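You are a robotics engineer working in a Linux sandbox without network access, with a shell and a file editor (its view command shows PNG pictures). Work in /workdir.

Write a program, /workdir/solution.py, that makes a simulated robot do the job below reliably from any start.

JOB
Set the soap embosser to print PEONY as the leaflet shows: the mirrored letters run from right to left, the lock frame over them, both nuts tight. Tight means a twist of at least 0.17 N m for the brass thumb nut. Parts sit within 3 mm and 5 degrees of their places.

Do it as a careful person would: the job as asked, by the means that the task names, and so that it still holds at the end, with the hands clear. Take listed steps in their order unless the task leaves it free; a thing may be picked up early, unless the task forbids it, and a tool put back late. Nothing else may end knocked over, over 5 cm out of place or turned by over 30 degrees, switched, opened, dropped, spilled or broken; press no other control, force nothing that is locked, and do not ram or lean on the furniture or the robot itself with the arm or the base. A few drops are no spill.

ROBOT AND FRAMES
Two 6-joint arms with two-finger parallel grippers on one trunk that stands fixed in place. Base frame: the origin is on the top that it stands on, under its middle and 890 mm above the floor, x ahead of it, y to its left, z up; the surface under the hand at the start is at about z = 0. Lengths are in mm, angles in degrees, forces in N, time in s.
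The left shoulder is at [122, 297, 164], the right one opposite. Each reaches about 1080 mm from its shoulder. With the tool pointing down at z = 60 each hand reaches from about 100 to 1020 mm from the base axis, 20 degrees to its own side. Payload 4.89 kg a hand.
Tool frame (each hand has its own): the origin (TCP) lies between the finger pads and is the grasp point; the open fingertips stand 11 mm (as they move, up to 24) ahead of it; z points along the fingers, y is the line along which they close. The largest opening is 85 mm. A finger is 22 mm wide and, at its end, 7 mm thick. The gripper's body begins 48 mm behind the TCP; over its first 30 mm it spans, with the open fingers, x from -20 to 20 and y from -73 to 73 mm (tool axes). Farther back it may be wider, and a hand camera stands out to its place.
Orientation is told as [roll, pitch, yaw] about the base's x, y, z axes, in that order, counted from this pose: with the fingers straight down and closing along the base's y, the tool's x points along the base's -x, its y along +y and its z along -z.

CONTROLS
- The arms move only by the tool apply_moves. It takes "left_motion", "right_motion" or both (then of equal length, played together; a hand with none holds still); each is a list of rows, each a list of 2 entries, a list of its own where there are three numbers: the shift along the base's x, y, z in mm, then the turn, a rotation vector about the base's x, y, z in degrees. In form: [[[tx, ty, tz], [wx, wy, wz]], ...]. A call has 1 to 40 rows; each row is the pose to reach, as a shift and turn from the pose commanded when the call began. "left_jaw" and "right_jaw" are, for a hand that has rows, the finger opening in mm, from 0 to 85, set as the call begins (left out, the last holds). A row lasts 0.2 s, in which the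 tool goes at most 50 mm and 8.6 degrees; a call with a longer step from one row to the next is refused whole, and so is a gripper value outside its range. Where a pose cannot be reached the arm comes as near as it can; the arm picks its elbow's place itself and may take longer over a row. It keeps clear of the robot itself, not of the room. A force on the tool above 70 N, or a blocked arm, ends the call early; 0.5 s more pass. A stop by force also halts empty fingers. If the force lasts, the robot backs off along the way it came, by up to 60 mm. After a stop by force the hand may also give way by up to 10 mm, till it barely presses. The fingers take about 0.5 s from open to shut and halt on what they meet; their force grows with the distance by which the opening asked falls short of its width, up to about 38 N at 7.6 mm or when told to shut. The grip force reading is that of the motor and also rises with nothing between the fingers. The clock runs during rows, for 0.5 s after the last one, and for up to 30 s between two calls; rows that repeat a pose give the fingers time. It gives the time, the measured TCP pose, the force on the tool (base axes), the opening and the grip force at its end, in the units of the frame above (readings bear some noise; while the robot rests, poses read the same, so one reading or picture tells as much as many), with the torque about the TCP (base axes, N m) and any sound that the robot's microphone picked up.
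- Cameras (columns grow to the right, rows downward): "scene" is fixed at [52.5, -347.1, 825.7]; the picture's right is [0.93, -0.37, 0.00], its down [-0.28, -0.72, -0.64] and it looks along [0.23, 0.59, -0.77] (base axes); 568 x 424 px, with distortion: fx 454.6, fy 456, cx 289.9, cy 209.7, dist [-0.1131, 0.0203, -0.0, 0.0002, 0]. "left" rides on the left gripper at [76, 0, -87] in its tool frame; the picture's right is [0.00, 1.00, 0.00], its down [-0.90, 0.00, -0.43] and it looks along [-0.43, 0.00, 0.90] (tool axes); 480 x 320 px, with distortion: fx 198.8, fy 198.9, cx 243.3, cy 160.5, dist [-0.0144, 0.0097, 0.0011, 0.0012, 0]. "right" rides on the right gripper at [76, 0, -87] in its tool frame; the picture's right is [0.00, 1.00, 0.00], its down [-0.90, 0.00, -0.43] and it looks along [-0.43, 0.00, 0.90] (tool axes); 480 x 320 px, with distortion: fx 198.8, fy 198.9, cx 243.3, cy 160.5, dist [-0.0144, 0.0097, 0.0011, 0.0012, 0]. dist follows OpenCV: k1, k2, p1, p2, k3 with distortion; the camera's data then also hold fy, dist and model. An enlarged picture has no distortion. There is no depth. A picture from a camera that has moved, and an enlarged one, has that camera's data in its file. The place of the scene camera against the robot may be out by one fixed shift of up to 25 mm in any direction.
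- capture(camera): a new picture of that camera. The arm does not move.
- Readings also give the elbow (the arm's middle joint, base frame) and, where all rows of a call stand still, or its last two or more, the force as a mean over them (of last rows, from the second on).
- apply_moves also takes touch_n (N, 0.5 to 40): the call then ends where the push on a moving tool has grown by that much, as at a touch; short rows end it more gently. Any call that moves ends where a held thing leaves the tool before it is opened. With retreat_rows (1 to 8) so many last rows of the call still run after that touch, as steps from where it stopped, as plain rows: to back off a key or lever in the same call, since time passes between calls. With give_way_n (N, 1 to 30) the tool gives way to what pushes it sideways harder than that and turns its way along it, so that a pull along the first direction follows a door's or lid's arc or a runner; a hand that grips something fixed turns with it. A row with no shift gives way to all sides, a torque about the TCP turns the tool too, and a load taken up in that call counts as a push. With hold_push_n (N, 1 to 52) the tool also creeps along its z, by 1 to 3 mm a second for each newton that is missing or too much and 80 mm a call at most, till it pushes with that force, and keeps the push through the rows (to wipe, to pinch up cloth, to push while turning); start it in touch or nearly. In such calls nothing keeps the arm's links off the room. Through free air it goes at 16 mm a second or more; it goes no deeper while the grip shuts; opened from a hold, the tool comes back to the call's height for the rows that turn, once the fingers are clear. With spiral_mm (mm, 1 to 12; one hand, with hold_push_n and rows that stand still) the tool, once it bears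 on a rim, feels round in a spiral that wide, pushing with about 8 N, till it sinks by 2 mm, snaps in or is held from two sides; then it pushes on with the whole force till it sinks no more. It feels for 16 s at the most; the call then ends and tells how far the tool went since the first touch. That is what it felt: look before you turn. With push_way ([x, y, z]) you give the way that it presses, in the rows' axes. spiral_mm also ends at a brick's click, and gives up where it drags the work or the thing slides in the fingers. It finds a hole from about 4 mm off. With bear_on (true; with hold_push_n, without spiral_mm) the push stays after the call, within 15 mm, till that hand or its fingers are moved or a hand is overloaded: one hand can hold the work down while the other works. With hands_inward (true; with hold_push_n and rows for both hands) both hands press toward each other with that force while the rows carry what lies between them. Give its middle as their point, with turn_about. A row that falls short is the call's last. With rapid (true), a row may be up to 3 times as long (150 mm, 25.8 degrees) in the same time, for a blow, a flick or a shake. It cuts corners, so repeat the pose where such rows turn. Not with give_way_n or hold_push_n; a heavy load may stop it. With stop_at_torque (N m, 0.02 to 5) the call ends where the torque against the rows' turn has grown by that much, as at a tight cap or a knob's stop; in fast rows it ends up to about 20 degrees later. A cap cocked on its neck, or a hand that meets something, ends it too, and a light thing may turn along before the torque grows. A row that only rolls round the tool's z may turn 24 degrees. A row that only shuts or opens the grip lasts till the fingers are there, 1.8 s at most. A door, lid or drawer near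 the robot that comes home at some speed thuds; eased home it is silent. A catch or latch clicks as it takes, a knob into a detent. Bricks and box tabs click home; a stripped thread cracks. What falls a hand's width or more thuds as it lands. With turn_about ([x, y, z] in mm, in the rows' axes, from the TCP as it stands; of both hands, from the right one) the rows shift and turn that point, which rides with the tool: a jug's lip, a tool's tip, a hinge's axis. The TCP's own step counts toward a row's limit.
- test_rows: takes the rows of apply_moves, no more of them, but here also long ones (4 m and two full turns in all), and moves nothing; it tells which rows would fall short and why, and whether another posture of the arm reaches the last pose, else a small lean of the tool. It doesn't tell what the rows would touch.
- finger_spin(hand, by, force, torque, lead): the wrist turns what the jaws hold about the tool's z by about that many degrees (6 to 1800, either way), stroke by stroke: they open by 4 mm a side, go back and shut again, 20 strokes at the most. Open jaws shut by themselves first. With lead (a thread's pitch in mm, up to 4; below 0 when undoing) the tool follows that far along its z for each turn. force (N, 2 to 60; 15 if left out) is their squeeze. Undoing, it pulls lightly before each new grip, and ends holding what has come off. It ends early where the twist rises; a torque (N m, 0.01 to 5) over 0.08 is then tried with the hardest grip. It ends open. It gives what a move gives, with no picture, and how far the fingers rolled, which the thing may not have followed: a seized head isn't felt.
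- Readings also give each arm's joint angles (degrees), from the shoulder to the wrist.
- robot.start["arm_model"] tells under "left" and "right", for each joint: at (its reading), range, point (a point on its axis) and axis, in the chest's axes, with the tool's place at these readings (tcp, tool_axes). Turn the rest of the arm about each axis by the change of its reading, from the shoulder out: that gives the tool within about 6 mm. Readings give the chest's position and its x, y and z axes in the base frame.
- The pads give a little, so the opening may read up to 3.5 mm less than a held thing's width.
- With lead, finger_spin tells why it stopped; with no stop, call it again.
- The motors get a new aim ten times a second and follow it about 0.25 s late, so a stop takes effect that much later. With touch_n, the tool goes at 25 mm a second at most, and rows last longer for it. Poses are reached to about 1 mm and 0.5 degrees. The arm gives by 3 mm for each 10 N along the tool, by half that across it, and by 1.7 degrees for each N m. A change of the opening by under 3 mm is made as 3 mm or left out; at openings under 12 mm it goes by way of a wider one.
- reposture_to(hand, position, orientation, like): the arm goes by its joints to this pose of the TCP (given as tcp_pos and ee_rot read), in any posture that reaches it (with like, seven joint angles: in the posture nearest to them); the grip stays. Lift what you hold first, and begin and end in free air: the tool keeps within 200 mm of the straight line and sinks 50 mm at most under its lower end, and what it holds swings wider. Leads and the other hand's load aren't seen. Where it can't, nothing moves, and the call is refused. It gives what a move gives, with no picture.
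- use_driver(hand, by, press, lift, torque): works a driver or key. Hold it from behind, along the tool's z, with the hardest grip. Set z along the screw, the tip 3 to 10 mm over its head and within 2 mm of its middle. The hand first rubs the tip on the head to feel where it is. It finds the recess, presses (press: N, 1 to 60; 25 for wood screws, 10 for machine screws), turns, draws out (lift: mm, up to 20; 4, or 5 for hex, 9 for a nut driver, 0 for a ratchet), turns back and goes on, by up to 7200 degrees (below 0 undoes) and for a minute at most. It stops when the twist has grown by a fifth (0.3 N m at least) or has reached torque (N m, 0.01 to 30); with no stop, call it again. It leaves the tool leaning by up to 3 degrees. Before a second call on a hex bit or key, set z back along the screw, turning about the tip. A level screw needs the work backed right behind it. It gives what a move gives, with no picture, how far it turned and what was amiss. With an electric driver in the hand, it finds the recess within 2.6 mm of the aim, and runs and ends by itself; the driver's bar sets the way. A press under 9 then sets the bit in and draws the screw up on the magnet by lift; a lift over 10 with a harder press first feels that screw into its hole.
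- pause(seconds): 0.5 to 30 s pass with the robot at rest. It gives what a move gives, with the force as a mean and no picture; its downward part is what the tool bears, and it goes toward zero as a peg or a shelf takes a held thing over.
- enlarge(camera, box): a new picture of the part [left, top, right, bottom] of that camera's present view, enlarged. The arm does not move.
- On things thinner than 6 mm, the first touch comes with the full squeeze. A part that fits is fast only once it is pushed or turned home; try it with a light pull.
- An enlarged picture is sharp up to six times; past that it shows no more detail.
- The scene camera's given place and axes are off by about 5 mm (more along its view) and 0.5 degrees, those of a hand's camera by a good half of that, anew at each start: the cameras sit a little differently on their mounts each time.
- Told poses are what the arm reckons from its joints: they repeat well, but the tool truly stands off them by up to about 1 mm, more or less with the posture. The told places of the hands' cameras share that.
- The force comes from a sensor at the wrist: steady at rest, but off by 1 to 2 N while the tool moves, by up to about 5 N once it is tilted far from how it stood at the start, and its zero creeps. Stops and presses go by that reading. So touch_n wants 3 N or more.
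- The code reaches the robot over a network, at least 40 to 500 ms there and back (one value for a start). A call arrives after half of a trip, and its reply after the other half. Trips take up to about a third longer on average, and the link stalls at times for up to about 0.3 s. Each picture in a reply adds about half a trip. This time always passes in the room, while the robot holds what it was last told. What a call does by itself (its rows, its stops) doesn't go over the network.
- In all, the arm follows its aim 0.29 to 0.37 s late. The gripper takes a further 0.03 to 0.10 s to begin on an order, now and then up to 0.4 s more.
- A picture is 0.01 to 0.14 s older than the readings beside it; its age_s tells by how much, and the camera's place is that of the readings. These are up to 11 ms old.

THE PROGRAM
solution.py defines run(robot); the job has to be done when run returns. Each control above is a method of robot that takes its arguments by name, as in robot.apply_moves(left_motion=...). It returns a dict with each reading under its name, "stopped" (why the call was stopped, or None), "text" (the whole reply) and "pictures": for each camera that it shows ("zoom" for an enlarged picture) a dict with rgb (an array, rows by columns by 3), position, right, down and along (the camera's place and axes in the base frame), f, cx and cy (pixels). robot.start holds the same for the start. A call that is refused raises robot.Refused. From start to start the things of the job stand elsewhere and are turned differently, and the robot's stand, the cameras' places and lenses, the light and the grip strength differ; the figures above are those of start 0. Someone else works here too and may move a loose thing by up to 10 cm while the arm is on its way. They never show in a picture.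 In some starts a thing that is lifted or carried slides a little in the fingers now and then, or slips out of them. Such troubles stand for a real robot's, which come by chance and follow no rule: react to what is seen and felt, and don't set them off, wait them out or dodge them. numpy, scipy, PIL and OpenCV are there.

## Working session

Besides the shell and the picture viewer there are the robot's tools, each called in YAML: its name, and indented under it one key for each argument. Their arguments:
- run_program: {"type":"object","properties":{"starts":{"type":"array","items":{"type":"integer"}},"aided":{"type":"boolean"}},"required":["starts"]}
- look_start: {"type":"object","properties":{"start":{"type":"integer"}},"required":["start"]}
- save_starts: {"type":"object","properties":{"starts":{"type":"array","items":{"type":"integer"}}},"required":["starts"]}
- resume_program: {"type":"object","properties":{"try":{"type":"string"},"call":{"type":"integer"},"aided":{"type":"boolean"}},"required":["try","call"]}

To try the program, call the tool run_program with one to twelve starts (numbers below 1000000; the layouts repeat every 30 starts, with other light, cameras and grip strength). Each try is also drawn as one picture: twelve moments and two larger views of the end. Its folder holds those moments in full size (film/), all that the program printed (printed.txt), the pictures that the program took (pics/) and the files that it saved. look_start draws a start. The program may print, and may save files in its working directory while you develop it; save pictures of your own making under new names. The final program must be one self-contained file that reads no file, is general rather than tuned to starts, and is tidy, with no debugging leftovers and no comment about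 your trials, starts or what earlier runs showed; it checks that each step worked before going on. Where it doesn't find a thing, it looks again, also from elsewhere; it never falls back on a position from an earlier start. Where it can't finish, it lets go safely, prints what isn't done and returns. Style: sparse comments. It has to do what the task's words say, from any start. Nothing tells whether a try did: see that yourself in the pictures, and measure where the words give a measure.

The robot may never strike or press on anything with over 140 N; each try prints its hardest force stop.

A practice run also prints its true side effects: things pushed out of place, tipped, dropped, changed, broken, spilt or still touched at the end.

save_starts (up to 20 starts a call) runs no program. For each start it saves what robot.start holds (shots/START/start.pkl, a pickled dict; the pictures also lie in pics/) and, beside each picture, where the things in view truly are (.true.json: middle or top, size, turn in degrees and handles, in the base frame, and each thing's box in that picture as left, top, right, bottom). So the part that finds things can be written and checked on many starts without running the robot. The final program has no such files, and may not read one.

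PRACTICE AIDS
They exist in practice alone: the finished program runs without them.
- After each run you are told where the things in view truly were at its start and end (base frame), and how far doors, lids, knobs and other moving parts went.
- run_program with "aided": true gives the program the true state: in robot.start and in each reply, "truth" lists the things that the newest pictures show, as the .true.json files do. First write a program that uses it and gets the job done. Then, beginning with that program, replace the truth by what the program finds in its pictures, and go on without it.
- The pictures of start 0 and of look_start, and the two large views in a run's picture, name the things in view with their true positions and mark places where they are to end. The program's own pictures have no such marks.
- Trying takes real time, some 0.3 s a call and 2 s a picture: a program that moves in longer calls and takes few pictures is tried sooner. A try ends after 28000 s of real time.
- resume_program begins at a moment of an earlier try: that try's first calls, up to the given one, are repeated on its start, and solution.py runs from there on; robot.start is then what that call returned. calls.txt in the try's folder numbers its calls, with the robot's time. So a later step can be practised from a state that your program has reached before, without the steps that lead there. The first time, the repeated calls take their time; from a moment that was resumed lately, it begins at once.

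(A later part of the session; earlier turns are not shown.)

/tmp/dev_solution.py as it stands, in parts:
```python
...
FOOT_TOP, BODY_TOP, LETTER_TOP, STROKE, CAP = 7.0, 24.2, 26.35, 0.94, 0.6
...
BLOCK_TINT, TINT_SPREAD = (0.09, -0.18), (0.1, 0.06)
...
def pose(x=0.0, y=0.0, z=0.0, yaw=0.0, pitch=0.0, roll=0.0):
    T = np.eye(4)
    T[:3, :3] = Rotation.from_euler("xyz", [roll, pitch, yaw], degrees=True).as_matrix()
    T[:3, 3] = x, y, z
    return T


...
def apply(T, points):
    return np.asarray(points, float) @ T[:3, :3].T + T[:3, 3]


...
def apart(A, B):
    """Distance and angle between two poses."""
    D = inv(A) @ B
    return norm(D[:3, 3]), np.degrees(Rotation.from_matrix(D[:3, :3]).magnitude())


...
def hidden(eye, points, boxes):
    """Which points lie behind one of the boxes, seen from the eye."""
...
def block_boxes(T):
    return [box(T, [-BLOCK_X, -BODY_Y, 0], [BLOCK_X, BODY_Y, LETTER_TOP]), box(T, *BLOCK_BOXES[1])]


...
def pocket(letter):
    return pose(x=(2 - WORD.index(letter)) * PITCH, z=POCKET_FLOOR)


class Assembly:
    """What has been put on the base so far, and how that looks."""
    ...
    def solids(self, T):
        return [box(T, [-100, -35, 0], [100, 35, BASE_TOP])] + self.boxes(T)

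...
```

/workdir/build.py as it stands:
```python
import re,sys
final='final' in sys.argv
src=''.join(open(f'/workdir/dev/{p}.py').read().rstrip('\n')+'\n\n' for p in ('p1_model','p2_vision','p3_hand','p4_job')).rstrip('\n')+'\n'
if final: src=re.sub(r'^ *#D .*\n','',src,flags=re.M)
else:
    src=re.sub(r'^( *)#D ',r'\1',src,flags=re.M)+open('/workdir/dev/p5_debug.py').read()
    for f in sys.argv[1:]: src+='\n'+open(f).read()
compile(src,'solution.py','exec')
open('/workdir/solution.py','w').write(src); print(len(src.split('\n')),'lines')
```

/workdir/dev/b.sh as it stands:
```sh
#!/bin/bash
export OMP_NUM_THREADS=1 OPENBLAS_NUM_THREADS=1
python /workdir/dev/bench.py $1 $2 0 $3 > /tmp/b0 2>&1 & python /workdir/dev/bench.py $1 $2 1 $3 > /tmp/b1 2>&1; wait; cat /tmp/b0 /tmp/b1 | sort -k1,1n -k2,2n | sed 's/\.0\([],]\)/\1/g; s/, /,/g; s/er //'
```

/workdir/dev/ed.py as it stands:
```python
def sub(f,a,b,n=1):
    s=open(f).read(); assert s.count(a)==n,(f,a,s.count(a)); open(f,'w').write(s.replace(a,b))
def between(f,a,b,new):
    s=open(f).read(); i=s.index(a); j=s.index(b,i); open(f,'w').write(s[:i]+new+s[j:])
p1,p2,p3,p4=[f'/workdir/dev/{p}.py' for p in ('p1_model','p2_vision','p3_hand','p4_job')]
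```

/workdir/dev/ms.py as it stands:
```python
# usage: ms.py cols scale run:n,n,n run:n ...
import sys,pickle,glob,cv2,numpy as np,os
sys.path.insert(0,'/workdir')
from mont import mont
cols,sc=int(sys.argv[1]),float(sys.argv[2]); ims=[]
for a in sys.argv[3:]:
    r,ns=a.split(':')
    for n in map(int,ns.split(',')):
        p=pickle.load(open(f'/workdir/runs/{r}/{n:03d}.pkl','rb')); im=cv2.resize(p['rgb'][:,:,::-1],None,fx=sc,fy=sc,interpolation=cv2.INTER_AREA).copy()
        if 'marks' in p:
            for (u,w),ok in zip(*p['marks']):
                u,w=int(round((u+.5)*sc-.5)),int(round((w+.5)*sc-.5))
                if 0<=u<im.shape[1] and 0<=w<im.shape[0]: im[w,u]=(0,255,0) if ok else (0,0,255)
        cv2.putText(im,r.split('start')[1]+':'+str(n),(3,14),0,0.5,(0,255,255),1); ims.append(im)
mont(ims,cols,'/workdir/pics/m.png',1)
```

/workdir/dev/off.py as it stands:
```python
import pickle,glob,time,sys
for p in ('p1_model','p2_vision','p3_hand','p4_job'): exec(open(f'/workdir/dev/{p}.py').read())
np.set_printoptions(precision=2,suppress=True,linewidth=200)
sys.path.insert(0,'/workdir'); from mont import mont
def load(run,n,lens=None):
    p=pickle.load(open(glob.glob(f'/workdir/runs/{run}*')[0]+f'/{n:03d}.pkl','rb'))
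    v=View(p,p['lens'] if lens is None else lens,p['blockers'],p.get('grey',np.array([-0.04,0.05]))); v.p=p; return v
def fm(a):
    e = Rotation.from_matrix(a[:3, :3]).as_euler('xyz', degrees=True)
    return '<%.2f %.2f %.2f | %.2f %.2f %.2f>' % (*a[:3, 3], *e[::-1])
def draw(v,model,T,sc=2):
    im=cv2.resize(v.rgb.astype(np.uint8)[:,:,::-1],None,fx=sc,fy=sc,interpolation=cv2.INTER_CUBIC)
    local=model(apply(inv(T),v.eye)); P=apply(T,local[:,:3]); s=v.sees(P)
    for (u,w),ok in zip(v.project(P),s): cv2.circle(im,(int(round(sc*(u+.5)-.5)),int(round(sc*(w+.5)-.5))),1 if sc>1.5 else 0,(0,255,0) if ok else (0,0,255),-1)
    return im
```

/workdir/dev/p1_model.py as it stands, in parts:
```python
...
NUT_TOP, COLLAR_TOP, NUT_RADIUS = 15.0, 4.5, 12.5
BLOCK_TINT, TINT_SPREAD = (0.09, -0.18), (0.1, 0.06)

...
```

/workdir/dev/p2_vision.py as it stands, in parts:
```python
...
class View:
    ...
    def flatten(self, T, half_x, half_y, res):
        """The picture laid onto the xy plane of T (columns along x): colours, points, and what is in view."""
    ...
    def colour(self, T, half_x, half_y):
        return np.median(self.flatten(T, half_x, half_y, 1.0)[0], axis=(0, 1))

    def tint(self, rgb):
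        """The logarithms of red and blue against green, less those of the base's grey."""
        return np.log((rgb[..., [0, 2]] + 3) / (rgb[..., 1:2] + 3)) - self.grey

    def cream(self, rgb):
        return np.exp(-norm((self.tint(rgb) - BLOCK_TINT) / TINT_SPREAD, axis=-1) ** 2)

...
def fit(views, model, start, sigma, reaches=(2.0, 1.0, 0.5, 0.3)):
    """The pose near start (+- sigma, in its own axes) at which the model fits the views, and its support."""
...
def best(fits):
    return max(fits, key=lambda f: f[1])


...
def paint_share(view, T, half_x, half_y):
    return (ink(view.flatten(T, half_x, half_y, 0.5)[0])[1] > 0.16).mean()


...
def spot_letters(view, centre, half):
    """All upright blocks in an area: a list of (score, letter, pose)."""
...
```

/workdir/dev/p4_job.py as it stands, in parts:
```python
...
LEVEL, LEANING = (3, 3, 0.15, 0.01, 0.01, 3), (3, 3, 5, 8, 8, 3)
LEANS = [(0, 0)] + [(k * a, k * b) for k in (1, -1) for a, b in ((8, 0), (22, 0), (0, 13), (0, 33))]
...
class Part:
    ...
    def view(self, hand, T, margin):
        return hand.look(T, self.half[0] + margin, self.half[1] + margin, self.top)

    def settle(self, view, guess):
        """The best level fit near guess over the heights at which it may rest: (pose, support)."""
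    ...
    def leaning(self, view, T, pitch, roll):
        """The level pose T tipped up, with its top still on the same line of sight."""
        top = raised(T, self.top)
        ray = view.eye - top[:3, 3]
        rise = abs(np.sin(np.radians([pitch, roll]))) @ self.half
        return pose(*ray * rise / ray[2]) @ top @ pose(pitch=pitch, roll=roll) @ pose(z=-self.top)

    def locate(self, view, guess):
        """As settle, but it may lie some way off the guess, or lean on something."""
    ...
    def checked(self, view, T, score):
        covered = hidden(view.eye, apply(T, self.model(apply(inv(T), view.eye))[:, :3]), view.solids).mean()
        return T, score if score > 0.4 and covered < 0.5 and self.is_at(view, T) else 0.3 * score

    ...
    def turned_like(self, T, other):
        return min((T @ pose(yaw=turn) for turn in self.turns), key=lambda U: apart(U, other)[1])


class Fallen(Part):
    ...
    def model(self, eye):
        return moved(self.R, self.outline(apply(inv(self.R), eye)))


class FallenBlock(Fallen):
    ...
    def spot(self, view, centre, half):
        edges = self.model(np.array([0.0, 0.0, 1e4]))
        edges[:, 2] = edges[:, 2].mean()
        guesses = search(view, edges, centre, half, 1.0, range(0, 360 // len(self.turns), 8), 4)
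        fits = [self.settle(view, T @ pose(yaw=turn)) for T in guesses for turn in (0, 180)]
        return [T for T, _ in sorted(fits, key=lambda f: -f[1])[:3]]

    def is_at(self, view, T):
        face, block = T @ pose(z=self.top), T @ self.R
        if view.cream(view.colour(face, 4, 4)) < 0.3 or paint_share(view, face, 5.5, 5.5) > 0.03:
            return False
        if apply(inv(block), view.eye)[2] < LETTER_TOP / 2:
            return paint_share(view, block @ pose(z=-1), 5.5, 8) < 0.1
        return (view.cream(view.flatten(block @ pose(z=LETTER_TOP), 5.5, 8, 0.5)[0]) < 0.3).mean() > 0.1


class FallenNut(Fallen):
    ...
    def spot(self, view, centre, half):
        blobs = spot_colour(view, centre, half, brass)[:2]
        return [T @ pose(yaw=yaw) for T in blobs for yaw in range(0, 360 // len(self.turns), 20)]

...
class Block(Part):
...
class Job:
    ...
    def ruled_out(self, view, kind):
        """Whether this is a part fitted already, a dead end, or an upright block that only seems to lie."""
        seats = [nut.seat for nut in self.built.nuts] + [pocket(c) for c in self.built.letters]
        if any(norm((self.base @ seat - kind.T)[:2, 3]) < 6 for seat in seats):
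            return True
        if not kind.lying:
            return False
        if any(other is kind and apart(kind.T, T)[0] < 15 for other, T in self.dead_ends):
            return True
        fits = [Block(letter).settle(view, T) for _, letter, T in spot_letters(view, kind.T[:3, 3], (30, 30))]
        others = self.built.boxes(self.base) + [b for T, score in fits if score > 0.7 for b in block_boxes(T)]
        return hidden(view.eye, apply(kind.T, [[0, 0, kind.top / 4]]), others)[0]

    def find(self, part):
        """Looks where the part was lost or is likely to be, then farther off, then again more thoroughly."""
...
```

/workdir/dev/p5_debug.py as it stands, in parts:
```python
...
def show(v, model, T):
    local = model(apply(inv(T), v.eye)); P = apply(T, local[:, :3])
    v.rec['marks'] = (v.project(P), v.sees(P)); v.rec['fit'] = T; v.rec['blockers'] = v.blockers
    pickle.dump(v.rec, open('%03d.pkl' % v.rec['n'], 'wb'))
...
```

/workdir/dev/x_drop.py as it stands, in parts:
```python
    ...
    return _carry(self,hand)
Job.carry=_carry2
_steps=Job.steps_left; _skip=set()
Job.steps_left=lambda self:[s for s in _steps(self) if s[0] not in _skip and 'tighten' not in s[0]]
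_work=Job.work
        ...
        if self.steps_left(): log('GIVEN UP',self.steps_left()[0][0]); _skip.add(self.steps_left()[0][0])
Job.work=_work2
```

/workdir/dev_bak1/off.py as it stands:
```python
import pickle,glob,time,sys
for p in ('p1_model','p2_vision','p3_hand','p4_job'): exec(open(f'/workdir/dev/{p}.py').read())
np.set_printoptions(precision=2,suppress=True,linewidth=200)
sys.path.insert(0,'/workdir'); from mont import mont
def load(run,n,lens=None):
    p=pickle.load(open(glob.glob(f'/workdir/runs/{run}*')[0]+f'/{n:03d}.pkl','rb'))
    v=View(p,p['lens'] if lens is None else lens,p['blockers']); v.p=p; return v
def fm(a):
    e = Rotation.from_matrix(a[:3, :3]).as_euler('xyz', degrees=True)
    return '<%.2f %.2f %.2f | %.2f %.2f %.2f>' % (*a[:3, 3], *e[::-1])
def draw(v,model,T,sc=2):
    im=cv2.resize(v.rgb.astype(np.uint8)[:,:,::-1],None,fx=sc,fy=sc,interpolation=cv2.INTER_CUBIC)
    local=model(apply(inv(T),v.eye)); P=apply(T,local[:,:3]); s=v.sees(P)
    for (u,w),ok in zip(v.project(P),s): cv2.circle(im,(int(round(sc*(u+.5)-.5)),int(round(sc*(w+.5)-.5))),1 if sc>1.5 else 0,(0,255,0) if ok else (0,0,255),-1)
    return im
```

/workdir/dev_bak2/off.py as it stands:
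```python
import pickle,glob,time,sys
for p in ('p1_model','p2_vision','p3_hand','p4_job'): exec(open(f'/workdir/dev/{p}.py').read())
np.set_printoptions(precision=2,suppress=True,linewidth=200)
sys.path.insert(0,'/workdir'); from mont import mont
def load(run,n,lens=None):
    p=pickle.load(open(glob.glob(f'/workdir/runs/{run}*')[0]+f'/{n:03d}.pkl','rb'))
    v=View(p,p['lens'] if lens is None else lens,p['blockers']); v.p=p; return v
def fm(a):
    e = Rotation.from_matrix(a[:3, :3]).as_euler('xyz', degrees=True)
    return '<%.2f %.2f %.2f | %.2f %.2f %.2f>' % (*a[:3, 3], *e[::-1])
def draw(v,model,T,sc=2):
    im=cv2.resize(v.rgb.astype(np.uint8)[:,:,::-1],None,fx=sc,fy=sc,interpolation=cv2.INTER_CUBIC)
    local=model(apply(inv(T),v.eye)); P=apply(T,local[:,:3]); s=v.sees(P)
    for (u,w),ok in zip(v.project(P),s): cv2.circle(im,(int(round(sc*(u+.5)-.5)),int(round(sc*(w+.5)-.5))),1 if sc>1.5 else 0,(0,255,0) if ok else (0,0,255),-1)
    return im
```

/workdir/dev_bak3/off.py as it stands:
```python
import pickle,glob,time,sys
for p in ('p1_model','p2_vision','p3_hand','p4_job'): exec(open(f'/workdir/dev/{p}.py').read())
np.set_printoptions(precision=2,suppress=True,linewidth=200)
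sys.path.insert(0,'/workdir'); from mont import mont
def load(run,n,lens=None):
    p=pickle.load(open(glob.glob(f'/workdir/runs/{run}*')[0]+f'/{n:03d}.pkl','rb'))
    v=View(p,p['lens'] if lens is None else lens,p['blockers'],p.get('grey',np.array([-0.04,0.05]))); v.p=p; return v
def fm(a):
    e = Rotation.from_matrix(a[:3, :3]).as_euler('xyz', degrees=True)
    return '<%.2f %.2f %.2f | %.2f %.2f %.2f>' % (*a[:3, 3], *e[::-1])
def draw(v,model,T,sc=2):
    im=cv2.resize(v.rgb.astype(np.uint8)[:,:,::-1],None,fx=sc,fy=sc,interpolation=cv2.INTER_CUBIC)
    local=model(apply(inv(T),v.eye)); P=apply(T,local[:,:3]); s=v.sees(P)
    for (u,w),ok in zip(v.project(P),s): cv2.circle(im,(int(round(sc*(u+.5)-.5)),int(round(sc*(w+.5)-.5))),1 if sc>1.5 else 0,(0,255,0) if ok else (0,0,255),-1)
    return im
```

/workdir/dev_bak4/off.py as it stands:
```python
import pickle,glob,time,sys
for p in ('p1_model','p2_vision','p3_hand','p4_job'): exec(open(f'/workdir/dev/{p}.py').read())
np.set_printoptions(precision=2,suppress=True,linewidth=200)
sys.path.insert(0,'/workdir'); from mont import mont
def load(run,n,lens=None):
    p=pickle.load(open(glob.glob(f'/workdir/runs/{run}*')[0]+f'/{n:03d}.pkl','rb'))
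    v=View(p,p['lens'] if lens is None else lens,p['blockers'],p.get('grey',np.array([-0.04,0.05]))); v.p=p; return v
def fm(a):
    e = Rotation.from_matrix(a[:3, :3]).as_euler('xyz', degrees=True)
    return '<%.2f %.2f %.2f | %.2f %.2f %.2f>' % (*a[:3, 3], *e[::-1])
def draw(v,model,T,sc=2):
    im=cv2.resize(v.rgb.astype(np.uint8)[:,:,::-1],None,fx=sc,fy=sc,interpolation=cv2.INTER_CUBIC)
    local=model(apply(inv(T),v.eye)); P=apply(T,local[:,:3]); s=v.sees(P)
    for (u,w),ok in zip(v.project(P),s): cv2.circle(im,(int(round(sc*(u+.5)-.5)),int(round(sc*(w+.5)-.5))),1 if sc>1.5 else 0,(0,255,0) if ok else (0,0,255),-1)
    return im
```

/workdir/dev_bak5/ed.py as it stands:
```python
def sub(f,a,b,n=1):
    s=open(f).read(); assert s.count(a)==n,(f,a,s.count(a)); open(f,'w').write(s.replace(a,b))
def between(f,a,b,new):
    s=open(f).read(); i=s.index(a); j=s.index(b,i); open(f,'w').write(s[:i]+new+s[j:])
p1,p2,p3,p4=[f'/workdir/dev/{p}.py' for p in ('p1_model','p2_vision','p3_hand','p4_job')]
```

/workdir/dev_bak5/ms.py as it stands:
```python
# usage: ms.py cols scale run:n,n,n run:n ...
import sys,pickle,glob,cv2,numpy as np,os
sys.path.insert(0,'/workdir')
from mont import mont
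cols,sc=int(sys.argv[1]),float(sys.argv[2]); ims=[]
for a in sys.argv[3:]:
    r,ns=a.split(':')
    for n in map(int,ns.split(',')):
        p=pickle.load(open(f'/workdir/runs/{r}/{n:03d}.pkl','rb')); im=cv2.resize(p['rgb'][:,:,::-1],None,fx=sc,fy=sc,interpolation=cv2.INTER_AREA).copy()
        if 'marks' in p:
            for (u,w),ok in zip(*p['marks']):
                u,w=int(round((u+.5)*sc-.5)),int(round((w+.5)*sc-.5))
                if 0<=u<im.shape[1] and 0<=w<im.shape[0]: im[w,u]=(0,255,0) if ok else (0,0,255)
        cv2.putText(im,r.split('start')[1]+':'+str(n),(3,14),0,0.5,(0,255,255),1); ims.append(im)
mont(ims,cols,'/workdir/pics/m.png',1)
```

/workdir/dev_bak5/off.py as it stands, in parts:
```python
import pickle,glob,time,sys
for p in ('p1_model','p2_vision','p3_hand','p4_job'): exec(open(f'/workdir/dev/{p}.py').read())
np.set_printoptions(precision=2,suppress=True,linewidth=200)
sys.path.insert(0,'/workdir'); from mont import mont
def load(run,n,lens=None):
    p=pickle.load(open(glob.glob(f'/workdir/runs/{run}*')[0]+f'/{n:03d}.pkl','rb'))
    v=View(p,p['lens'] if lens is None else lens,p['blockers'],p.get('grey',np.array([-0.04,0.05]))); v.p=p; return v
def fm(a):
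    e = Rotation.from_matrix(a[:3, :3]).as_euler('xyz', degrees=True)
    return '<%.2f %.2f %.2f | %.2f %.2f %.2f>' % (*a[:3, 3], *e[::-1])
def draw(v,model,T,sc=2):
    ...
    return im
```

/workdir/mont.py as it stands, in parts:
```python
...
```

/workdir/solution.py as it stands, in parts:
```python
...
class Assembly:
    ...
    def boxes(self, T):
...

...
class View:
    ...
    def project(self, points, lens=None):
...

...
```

```bash
cd /workdir; cat > /tmp/e.py <<'EOF'
exec(open('/workdir/dev/ed.py').read())
between(p4,"    def locate(self, view, guess):","    def checked(",'''    def locate(self, view, guess):
        """As settle, but it may lie some way off the guess, or lean on something."""
        level = [self.settle(view, guess)]
        if level[0][1] < 0.8:
            others = self.spot(view, guess[:3, 3], (self.half[0] + 20,) * 2)
            level += [self.settle(view, self.turned_like(T, guess)) for T in others]
        if best(level)[1] > 0.7:
            return best(level)
        starts = [guess] + [self.leaning(view, T, *lean) for T in (level[0][0], best(level)[0]) for lean in LEANS]
        fits = [fit([view], self.model, T, LEANING, (4, 2.5, 1.5, 0.8, 0.4)) for T in starts]
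        fits.append(fit([view], self.model, best(fits)[0], LEANING))
        T, score = best((T, score * (T[2, 2] > 0.7 and -1 < T[2, 3] < 45)) for T, score in fits)
        return best(level + [self.checked(view, T, score - 0.1), self.settle(view, T)])

''')
EOF
python /tmp/e.py; (time dev/b.sh 039 let | grep -v "tilt 90 err \[-\?[0-2],-\?[0-2],0\]"; dev/b.sh 039 locnut) 2>&1 | tail -120
```

```text
8 43 i r E (77,[8,27]) [0.14,0.9,0.44,0.15] kind 1 tilt 90 err [-3,-1,-10]
8 71 i r E (77,[8,27]) [0.05,0.83,0.48,0.22] kind 1 tilt 75 err [-1,-2,-2]
8 84 i r E (77,[8,27]) [0.04,0.87,0.18,0.2] kind 1 tilt 74 err [-2,0,0]
8 293 i r O (90,[20,34]) [0.16,0.23,0.26,0.21] NONE
8 306 i r O (77,[8,27]) [0.14,0.75,0.5,0.45] kind 1 tilt 90 err [-2,-2,-2]
8 319 i r O (90,[20,34]) [0.11,0.27,0.21,0.2] NONE
8 349 i r N (90,[0,14]) [0.09,0.72,0.51,0.44] kind 1 tilt 88 err [6,1,13]
8 352 i r N (77,[8,27]) [0.08,0.8,0.49,0.58] kind 1 tilt 90 err [-3,-1,-2]
8 354 h r N (77,[8,27]) [0.08,0.85,0.66,0.63] kind 1 tilt 90 err [-2,-1,-2]
8 360 i r N (90,[0,14]) [0.09,0.27,0.14,0.21] NONE
8 402 i r N (90,[0,14]) [0.07,0.55,0.49,0.56] NONE
10 22 i r P (90,[0,14]) [0.03,0.46,0.52,0.12] NONE
10 51 i r P (90,[0,14]) [0.04,0.81,0.51,0.13] kind 1 tilt 92 err [4,5,16]
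10 237 i r E (90,[0,14]) [0.04,0.21,0.11,0.11] NONE
10 305 i r Y (64,[0,23]) [0.1,0.76,0.41,0.57] kind 1 tilt 90 err [-1,1,-5]
10 307 h r Y (64,[0,23]) [0.12,0.74,0.51,0.53] kind 1 tilt 90 err [0,0,-5]
10 312 i r Y (64,[0,23]) [0.11,0.59,0.48,0.15] NONE
10 338 i r Y (64,[0,23]) [0.1,0.85,0.6,0.6] kind 1 tilt 90 err [-1,-1,-5]
10 349 i r Y (64,[0,23]) [0.11,0.53,0.42,0.45] NONE
10 428 i r Y (64,[0,23]) [0.09,0.84,0.19,0.51] kind 1 tilt 90 err [-1,0,-5]
15 29 i r P (90,[0,14]) [0.12,0.83,0.51,0.47] kind 1 tilt 90 err [5,-2,12]
15 31 h r P (90,[0,14]) [0.09,0.6,0.61,0.14] kind 2 tilt 124 err [2,-11,20]
19 300 i r N (90,[8,22]) [0.06,0.4,0.16,0.6] NONE
19 319 i r N (90,[0,14]) [0.07,0.79,0.52,0.48] kind 1 tilt 91 err [5,0,9]
19 343 i r Y (90,[8,22]) [0.08,0.76,0.11,0.11] kind 1 tilt 90 err [0,3,0]
29 75 i r N (90,[8,22]) [0.03,0.87,0.6,0.46] kind 1 tilt 76 err [-3,5,-8]
29 109 i r N (90,[8,22]) [0.08,0.93,0.62,0.12] kind 1 tilt 90 err [-2,1,-8]

real	3m0.398s
user	5m51.260s
sys	0m0.087s
5 332 i nut (180,[0,15]) [0.69,0.79,0.43] kind 1 tilt 180 err [0,-1,-1]
5 334 h nut (180,[0,15]) [0.55,0.6,0.52] NONE
5 356 i nut (55,[22,54]) [0.12,0.46,0.11] NONE
5 363 i nut (55,[22,54]) [0.08,0.08,0.4] NONE
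5 385 i nut (55,[22,54]) [0.47,0.11,0.45] NONE
10 529 i ame (13,[8,25]) [0.84] kind 0 tilt 12 err [0,0,-2]
10 530 h ame (13,[8,25]) [0.87] kind 0 tilt 12 err [-1,1,0]
15 169 i ame (30,[8,35]) [0.82] kind 0 tilt 29 err [1,-1,2]
15 181 i ame (30,[8,35]) [0.53] kind 0 tilt 29 err [1,-1,0]
15 219 i ame (30,[8,35]) [0.62] kind 0 tilt 29 err [0,-1,4]
15 231 i ame (30,[8,35]) [0.85] kind 0 tilt 29 err [1,-1,0]
15 262 i ame (30,[8,35]) [0.07] NONE
15 506 i nut (20,[13,39]) [0.62,0.1,0.09] NONE
15 510 i nut (13,[6,28]) [0.43,0.07,0.46] NONE
15 519 i nut (13,[6,28]) [0.48,0.07,0.1] NONE
15 536 i nut (20,[13,39]) [0.05,0.06,0.09] NONE
15 538 h nut (20,[13,39]) [0.81,0.1,0.1] kind 0 tilt 19 err [1,-2,-1]
15 546 i nut (25,[4,31]) [0.1,0.06,0.12] NONE
15 560 i nut (25,[4,31]) [0.11,0.1,0.43] NONE
15 645 i nut (25,[4,31]) [0.1,0.08,0.49] NONE
19 363 i ame (28,[8,34]) [0.55] kind 0 tilt 25 err [0,1,-1]
19 364 h ame (28,[8,34]) [0.73] kind 0 tilt 26 err [0,1,0]
19 369 i ame (28,[8,34]) [0.54] kind 0 tilt 25 err [0,2,-1]
19 382 i ame (28,[8,34]) [0.61] kind 0 tilt 27 err [1,2,2]
19 447 i ame (28,[8,34]) [0.6] kind 0 tilt 27 err [1,1,1]
19 540 i nut (90,[-4,29]) [0.09,0.1,0.75] kind 2 tilt 90 err [3,0,7]
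19 542 h nut (90,[-4,29]) [0.45,0.42,0.87] kind 2 tilt 90 err [0,0,-1]
19 543 h nut (90,[-4,29]) [0.41,0.11,0.85] kind 2 tilt 90 err [0,0,-1]
19 553 i nut (180,[0,15]) [0.64,0.63,0.45] kind 1 tilt 180 err [6,-1,7]
19 555 h nut (180,[0,15]) [0.61,0.71,0.55] kind 1 tilt 180 err [1,0,-1]
19 560 i nut (90,[4,37]) [0.09,0.47,0.74] kind 2 tilt 90 err [-2,0,-9]
19 562 h nut (90,[4,37]) [0.46,0.44,0.7] kind 2 tilt 92 err [1,2,3]
19 572 i nut (12,[6,27]) [0.67,0.43,0.09] kind 0 tilt 3 err [2,2,3]
19 587 i nut (12,[6,27]) [0.64,0.41,0.11] NONE
29 146 i ame (42,[20,53]) [0.49] NONE
29 159 i ame (42,[20,53]) [0.64] kind 0 tilt 38 err [-1,1,0]
29 173 i ame (42,[20,53]) [0.17] NONE
29 195 i ame (42,[20,53]) [0.08] NONE
29 208 i ame (42,[20,53]) [0.48] NONE
```

```bash
cd /workdir; (time dev/b.sh 039 neg 240) 2>&1 | tail -60
```

```text
10 289 i r N None [0.17,0.7,0.17,0.6] kind 1 tilt 107 err [9,13,7] letto block
15 412 i ame None [0.51] kind 0 tilt 22 err [-1,-1,1] lock frame

real	7m29.997s
user	14m27.849s
sys	0m0.322s
```

```bash
cd /workdir; python dev/ms.py 3 1 039_start10:289,283 039_start8:293,319,360 039_start10:237; grep -n "p289\]" runs/039_start10/log.txt
```

```text
696:[485 1104s p289]    read L 0.59 <0.47 4.72 -0.00 | -167.29 0.00 0.00>
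697:[485 1104s p289]    read L 0.61 <3.19 3.93 0.43 | -165.20 7.38 -2.33>
698:[485 1104s p289] identify letter N 0 <271.14 32.63 8.00 | -126.71 0.00 0.00> 0.00 
699:[485 1104s p289] identify letter N 1 <270.42 29.33 0.01 | -132.71 0.00 -0.00> 0.00 
700:[485 1104s p289] identify letter N 2 <274.87 36.46 20.00 | -131.01 0.00 -0.00> 0.00 
701:[485 1104s p289] identify letter N 3 <271.59 37.10 19.98 | -126.75 -0.00 0.00> 0.46 
```

View /workdir/pics/m.png

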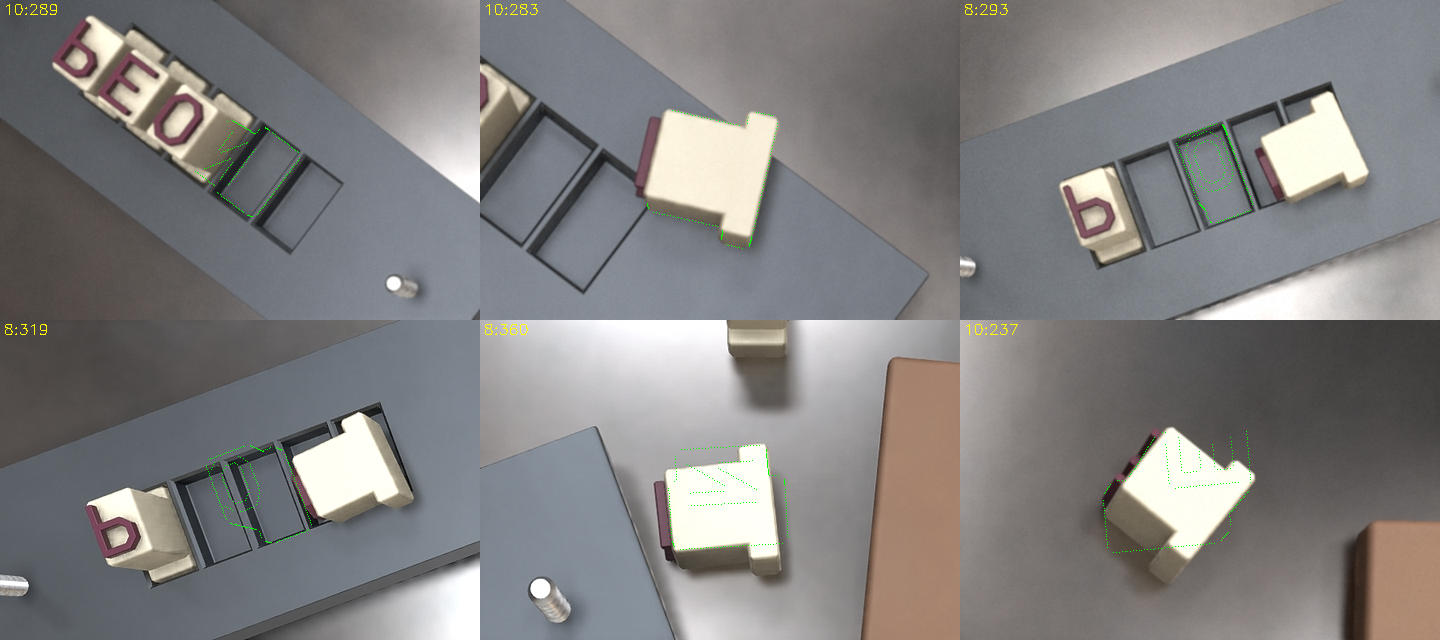

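```bash
cd /workdir; cat > /tmp/t.py <<'EOF'
exec(open('/workdir/dev/off.py').read())
C=pickle.load(open('/workdir/dev/bench_039.pkl','rb'))
want={('8',293),('8',319),('8',360),('10',237),('10',22),('8',402),('19',300),('10',283)}
for c in C:
    if (c['run'][9:],c['n']) not in want: continue
    v=load(c['run'],c['n']); b=Assembly(); b.letters=c['letters']; v.solids=b.solids(pose(*c['base']))
    k=Block('P').fallen[0]; k.is_at=lambda *a:True
    T,s=k.locate(v,v.p['asked'][0]); face,block=T@pose(z=k.top),T@k.R
    col=v.colour(face,4,4)
    print(c['run'],c['n'],round(s,2),(apply(block,[0,0,13])-c['true']['centre']).round(),col,v.tint(col),v.cream(col).round(2),'paint',paint_share(v,face,5.5,5.5),'eye z',apply(inv(block),v.eye)[2].round(),
      paint_share(v, block @ pose(z=-1), 5.5, 8),(v.cream(v.flatten(block @ pose(z=LETTER_TOP), 5.5, 8, 0.5)[0]) < 0.3).mean(), v.grey)
EOF
python /tmp/t.py
```

```text
039_start10 22 0.46 [-4.  2. -0.] [249.64 240.22 217.49] [ 0.07 -0.15] 0.73 paint 0.0 eye z -65.0 0.0 1.0 [-0.03  0.05]
039_start10 237 0.71 [-1.  2. -0.] [254.57 254.55 243.91] [ 0.03 -0.09] 0.09 paint 0.0 eye z -10.0 0.0 1.0 [-0.03  0.05]
039_start10 283 0.95 [-0.  2. -0.] [250.48 241.44 219.44] [ 0.07 -0.14] 0.67 paint 0.0 eye z 4.0 0.0 1.0 [-0.03  0.05]
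039_start19 300 0.8 [ 1.  2. -0.] [247.3  242.56 230.31] [ 0.05 -0.11] 0.21 paint 0.0 eye z -75.0 0.0 0.8300395256916996 [-0.03  0.06]
039_start8 293 0.77 [  6. -23.  -0.] [128.97 134.67 140.78] [-0.01  0.01] 0.0 paint 0.0 eye z -35.0 0.0 1.0 [-0.03  0.04]
039_start8 319 0.9 [-1. -1. -0.] [254.81 254.82 244.53] [ 0.06 -0.1 ] 0.14 paint 0.0 eye z -62.0 0.0 0.8458498023715415 [-0.06  0.06]
039_start8 360 0.88 [-1. -1. -0.] [254.82 254.81 246.83] [ 0.06 -0.09] 0.09 paint 0.0 eye z 4.0 0.0 1.0 [-0.06  0.06]
039_start8 402 0.55 [ 0. -3. -0.] [244.26 240.79 223.01] [ 0.07 -0.13] 0.53 paint 0.0 eye z -59.0 0.0 0.8787878787878788 [-0.06  0.06]
```

```bash
cd /workdir; cat > /tmp/e.py <<'EOF'
exec(open('/workdir/dev/ed.py').read())
sub(p4,'''        if view.cream(view.colour(face, 4, 4)) < 0.3 or paint_share(view, face, 5.5, 5.5) > 0.03:
''','''        colour = view.colour(face, 4, 4)
        if view.cream(colour) < 0.3 and colour[0] < GLARE or paint_share(view, face, 5.5, 5.5) > 0.03:
''')
sub(p1,"BLOCK_TINT, TINT_SPREAD = (0.09, -0.18), (0.1, 0.06)","BLOCK_TINT, TINT_SPREAD, GLARE = (0.09, -0.18), (0.1, 0.06), 240")
sub(p4,'''        return hidden(view.eye, apply(kind.T, [[0, 0, kind.top / 4]]), others)[0]
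''','''        middle = apply(kind.T, [[0, 0, kind.top / 2]])
        return hidden(view.eye, middle + 15 * (middle - view.eye) / norm(middle - view.eye), others)[0]
''')
EOF
python /tmp/e.py; (time dev/b.sh 039 let | grep -v "tilt 90 err \[-\?[0-2],-\?[0-2],0\]") 2>&1 | tail -120
```

```text
8 43 i r E (77,[8,27]) [0.14,0.9,0.44,0.15] kind 1 tilt 90 err [-3,-1,-10]
8 71 i r E (77,[8,27]) [0.05,0.83,0.48,0.22] kind 1 tilt 75 err [-1,-2,-2]
8 84 i r E (77,[8,27]) [0.04,0.87,0.18,0.2] kind 1 tilt 74 err [-2,0,0]
8 293 i r O (90,[20,34]) [0.16,0.23,0.26,0.21] NONE
8 306 i r O (77,[8,27]) [0.14,0.75,0.5,0.45] kind 1 tilt 90 err [-2,-2,-2]
8 349 i r N (90,[0,14]) [0.09,0.72,0.51,0.44] kind 1 tilt 88 err [6,1,13]
8 352 i r N (77,[8,27]) [0.08,0.8,0.49,0.58] kind 1 tilt 90 err [-3,-1,-2]
8 354 h r N (77,[8,27]) [0.08,0.85,0.66,0.63] kind 1 tilt 90 err [-2,-1,-2]
8 402 i r N (90,[0,14]) [0.07,0.55,0.49,0.56] NONE
10 22 i r P (90,[0,14]) [0.03,0.46,0.52,0.12] NONE
10 51 i r P (90,[0,14]) [0.04,0.81,0.51,0.13] kind 1 tilt 92 err [4,5,16]
10 237 i r E (90,[0,14]) [0.04,0.71,0.11,0.11] kind 1 tilt 92 err [-1,2,0]
10 305 i r Y (64,[0,23]) [0.1,0.76,0.41,0.57] kind 1 tilt 90 err [-1,1,-5]
10 307 h r Y (64,[0,23]) [0.12,0.74,0.51,0.53] kind 1 tilt 90 err [0,0,-5]
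10 312 i r Y (64,[0,23]) [0.11,0.59,0.48,0.15] NONE
10 338 i r Y (64,[0,23]) [0.1,0.85,0.6,0.6] kind 1 tilt 90 err [-1,-1,-5]
10 349 i r Y (64,[0,23]) [0.11,0.53,0.42,0.45] NONE
10 428 i r Y (64,[0,23]) [0.09,0.84,0.19,0.51] kind 1 tilt 90 err [-1,0,-5]
15 29 i r P (90,[0,14]) [0.12,0.83,0.51,0.47] kind 1 tilt 90 err [5,-2,12]
15 31 h r P (90,[0,14]) [0.09,0.6,0.61,0.14] kind 2 tilt 124 err [2,-11,20]
19 319 i r N (90,[0,14]) [0.07,0.79,0.52,0.48] kind 1 tilt 91 err [5,0,9]
19 343 i r Y (90,[8,22]) [0.08,0.76,0.11,0.11] kind 1 tilt 90 err [0,3,0]
29 75 i r N (90,[8,22]) [0.03,0.87,0.6,0.46] kind 1 tilt 76 err [-3,5,-8]
29 109 i r N (90,[8,22]) [0.08,0.93,0.62,0.12] kind 1 tilt 90 err [-2,1,-8]

real	3m16.030s
user	6m24.394s
sys	0m0.137s
```

```bash
cd /workdir; (time dev/b.sh 039 neg 280) 2>&1 | tail -60
```

```text
10 289 i r N None [0.17,0.7,0.17,0.6] kind 1 tilt 107 err [9,13,7] letto block
15 412 i ame None [0.51] kind 0 tilt 22 err [-1,-1,1] lock frame

real	8m32.858s
user	16m40.368s
sys	0m0.303s
```

```bash
cd /workdir; cat > /tmp/t.py <<'EOF'
exec(open('/workdir/dev/off.py').read())
C=pickle.load(open('/workdir/dev/bench_039.pkl','rb'))
for c in C:
    if (c['run'][9:],c['n'])!=('10',289): continue
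    v=load(c['run'],c['n']); b=Assembly(); b.letters=c['letters']; v.solids=b.solids(pose(*c['base'])); print(c['letters'],c['base'],v.p['asked'][0][:3,3])
    k=Block('P').fallen[0]
    T,s=k.locate(v,v.p['asked'][0]); print(fm(T),s,fm(inv(pose(*c['base']))@T))
    print(hidden(v.eye, apply(T, k.model(apply(inv(T), v.eye))[:, :3]), v.solids).mean())
    im=draw(v,k.model,T)
    im2=draw(v,b.model,pose(*c['base']))
    cv2.imwrite('pics/m.png',np.hstack([im,im2])[::2,::2] if 0 else cv2.resize(np.hstack([im,im2]),None,fx=.7,fy=.7,interpolation=cv2.INTER_AREA))
EOF
python /tmp/t.py
```

```text
['P', 'E', 'O'] [263.32, 22.38, 0, -126.75] [273.49  36.    14.  ]
<274.44 36.09 27.63 | 63.17 -17.47 -9.91> 0.7009417282060494 <-17.64 0.70 27.63 | -170.08 -17.47 -9.91>
0.055944055944055944
```

View /workdir/pics/m.png

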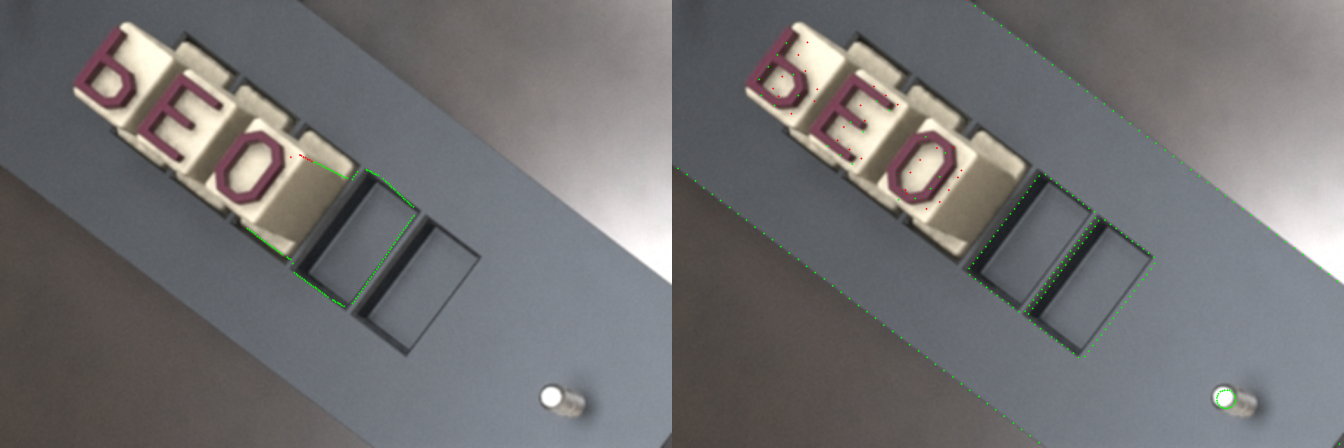

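```bash
cd /workdir; cat > /tmp/e.py <<'EOF'
exec(open('/workdir/dev/ed.py').read())
sub(p4,'''        colour = view.colour(face, 4, 4)
        if view.cream(colour) < 0.3 and colour[0] < GLARE or paint_share(view, face, 5.5, 5.5) > 0.03:
''','''        rgb = cv2.blur(view.flatten(face, self.length / 2 - 4.5, self.width / 2 - 3, 0.5)[0], (3, 3))
        plain = (view.cream(rgb) > 0.2) | (rgb[..., 0] > GLARE)
        if plain.mean() < 0.75 or paint_share(view, face, 5.5, 5.5) > 0.03:
''')
EOF
python /tmp/e.py; python /tmp/t.py; (time dev/b.sh 039 let | grep -v "tilt 90 err \[-\?[0-2],-\?[0-2],0\]") 2>&1 | tail -120; grep -n "\.colour(" dev/p*.py
```

```text
['P', 'E', 'O'] [263.32, 22.38, 0, -126.75] [273.49  36.    14.  ]
<274.44 36.09 27.63 | 63.17 -17.47 -9.91> 0.7009417282060494 <-17.64 0.70 27.63 | -170.08 -17.47 -9.91>
0.055944055944055944
8 43 i r E (77,[8,27]) [0.14,0.9,0.56,0.15] kind 1 tilt 90 err [-3,-1,-10]
8 71 i r E (77,[8,27]) [0.05,0.83,0.16,0.22] kind 1 tilt 75 err [-1,-2,-2]
8 84 i r E (77,[8,27]) [0.04,0.87,0.18,0.2] kind 1 tilt 74 err [-2,0,0]
8 293 i r O (90,[20,34]) [0.16,0.23,0.26,0.21] NONE
8 306 i r O (77,[8,27]) [0.14,0.75,0.5,0.45] kind 1 tilt 90 err [-2,-2,-2]
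8 349 i r N (90,[0,14]) [0.09,0.72,0.51,0.44] kind 1 tilt 88 err [6,1,13]
8 352 i r N (77,[8,27]) [0.08,0.8,0.49,0.58] kind 1 tilt 90 err [-3,-1,-2]
8 354 h r N (77,[8,27]) [0.08,0.85,0.66,0.63] kind 1 tilt 90 err [-2,-1,-2]
8 402 i r N (90,[0,14]) [0.07,0.55,0.49,0.56] NONE
10 22 i r P (90,[0,14]) [0.03,0.46,0.52,0.12] NONE
10 51 i r P (90,[0,14]) [0.04,0.81,0.51,0.13] kind 1 tilt 92 err [4,5,16]
10 237 i r E (90,[0,14]) [0.04,0.71,0.11,0.11] kind 1 tilt 92 err [-1,2,0]
10 305 i r Y (64,[0,23]) [0.1,0.76,0.41,0.57] kind 1 tilt 90 err [-1,1,-5]
10 307 h r Y (64,[0,23]) [0.12,0.74,0.51,0.53] kind 1 tilt 90 err [0,0,-5]
10 312 i r Y (64,[0,23]) [0.11,0.59,0.2,0.15] NONE
10 338 i r Y (64,[0,23]) [0.1,0.85,0.6,0.6] kind 1 tilt 90 err [-1,-1,-5]
10 349 i r Y (64,[0,23]) [0.11,0.53,0.42,0.45] NONE
10 428 i r Y (64,[0,23]) [0.09,0.84,0.19,0.51] kind 1 tilt 90 err [-1,0,-5]
15 29 i r P (90,[0,14]) [0.12,0.83,0.51,0.47] kind 1 tilt 90 err [5,-2,12]
15 31 h r P (90,[0,14]) [0.09,0.6,0.61,0.14] kind 2 tilt 124 err [2,-11,20]
19 319 i r N (90,[0,14]) [0.07,0.79,0.52,0.48] kind 1 tilt 91 err [5,0,9]
19 343 i r Y (90,[8,22]) [0.08,0.76,0.11,0.11] kind 1 tilt 90 err [0,3,0]
29 75 i r N (90,[8,22]) [0.03,0.87,0.6,0.14] kind 1 tilt 76 err [-3,5,-8]
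29 109 i r N (90,[8,22]) [0.08,0.93,0.62,0.12] kind 1 tilt 90 err [-2,1,-8]

real	3m21.997s
user	6m32.091s
sys	0m0.132s
dev/p4_job.py:289:        hand.grey = hand.grey + np.median([v.tint(v.colour(raised(base, BASE_TOP), 95, 30)) for v in views], axis=0)
```

```bash
cd /workdir; cp final_v1.py solution.py; cat > /tmp/t.py <<'EOF'
exec(open('/workdir/dev/off.py').read())
C=pickle.load(open('/workdir/dev/bench_039.pkl','rb'))
for c in C:
    if (c['run'][9:],c['n'])!=('10',289): continue
    v=load(c['run'],c['n']); b=Assembly(); b.letters=c['letters']; v.solids=b.solids(pose(*c['base']))
    k=Block('P').fallen[0]
    T,s=k.locate(v,v.p['asked'][0]); face=T@pose(z=k.top)
    rgb,pts,_=v.flatten(face,8.5,6.5,0.5)
    print(s,v.cream(rgb).round(1)[::3,::3], v.project(pts[[0,-1]][:,[0,-1]]).round())
    print(hidden(v.eye, v.eye+1.5*(pts-v.eye), b.boxes(pose(*c['base']))).mean())
EOF
python /tmp/t.py
```

```text
0.7009417282060494 [[0.9 0.6 0.7 0.7 0.8 0.8 0.8 0.8 0.8 0.9 0.  0. ]
 [1.  0.5 0.8 0.7 0.8 0.8 0.9 0.9 0.9 1.  0.  0. ]
 [1.  0.8 0.7 0.8 0.8 0.7 0.9 0.8 0.9 1.  0.  0. ]
 [1.  0.8 0.7 0.6 0.8 0.7 0.8 0.8 0.9 1.  0.  0. ]
 [1.  0.7 0.6 0.7 0.8 0.7 0.8 0.8 0.9 0.9 0.  0. ]
 [1.  0.6 0.5 0.9 0.8 0.8 0.8 0.8 0.9 1.  0.  0. ]
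 [0.9 0.7 0.7 0.7 0.7 0.7 0.8 0.8 0.9 1.  0.  0. ]
 [0.9 0.8 0.7 0.7 0.7 0.8 0.8 0.8 0.8 1.  0.  0. ]
 [0.9 0.6 0.7 0.6 0.8 0.6 0.8 0.8 0.8 1.  0.  0. ]] [[[184. 154.]
  [224. 176.]]

 [[209. 119.]
  [250. 139.]]]
1.0
```

```bash
cd /workdir; cat > /tmp/e.py <<'EOF'
exec(open('/workdir/dev/ed.py').read())
between(p4,"    def ruled_out(self","    def find(self, part):",'''    def ruled_out(self, view, kind):
        """Whether this is a part fitted already, a dead end, or an upright block that only seems to lie."""
        upright = [self.base @ pocket(c) for c in self.built.letters]
        if any(norm((T - kind.T)[:2, 3]) < 6 for T in upright + [self.base @ nut.seat for nut in self.built.nuts]):
            return True
        if not kind.lying:
            return False
        if any(other is kind and apart(kind.T, T)[0] < 15 for other, T in self.dead_ends):
            return True
        fits = [Block(letter).settle(view, T) for _, letter, T in spot_letters(view, kind.T[:3, 3], (30, 30))]
        upright += [T for T, score in fits if score > 0.7]
        beyond = 2 * apply(kind.T, [[0, 0, kind.top]]) - view.eye
        return hidden(view.eye, beyond, [b for T in upright for b in block_boxes(T)])[0]

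''')
EOF
python /tmp/e.py; (time dev/b.sh 039 let | grep -v "tilt 90 err \[-\?[0-2],-\?[0-2],0\]") 2>&1 | grep -c NONE;  (time dev/b.sh 039 neg 160) 2>&1 | tail
```

```text
5
15 412 i ame None [0.51] kind 0 tilt 22 err [-1,-1,1] lock frame

real	5m16.713s
user	10m6.205s
sys	0m0.265s
```

```bash
cd /workdir; python - <<'EOF'
s=open('dev/x_drop.py').read()
s=s.replace("Job.carry=_carry2\n","").replace("Job.steps_left=lambda self:","_steps2=lambda self:").replace("Job.work=_work2\n","")
s+='''_run2=run
def run(robot):
    if 'truth' in robot.start: Job.carry,Job.steps_left,Job.work=_carry2,_steps2,_work2
    _run2(robot)
'''
open('dev/x_drop.py','w').write(s)
EOF
sed -i "s/v.rec\['blockers'\] = v.blockers/v.rec['blockers'] = v.blockers/" dev/p5_debug.py
python build.py dev/x_drop.py; mkdir -p dev_bak6; cp dev/p*.py dev/x_drop.py dev_bak6/; df -h /workdir | tail -1
```

```text
1541 lines
/dev/vda        252G   11G   71G  13% /
```

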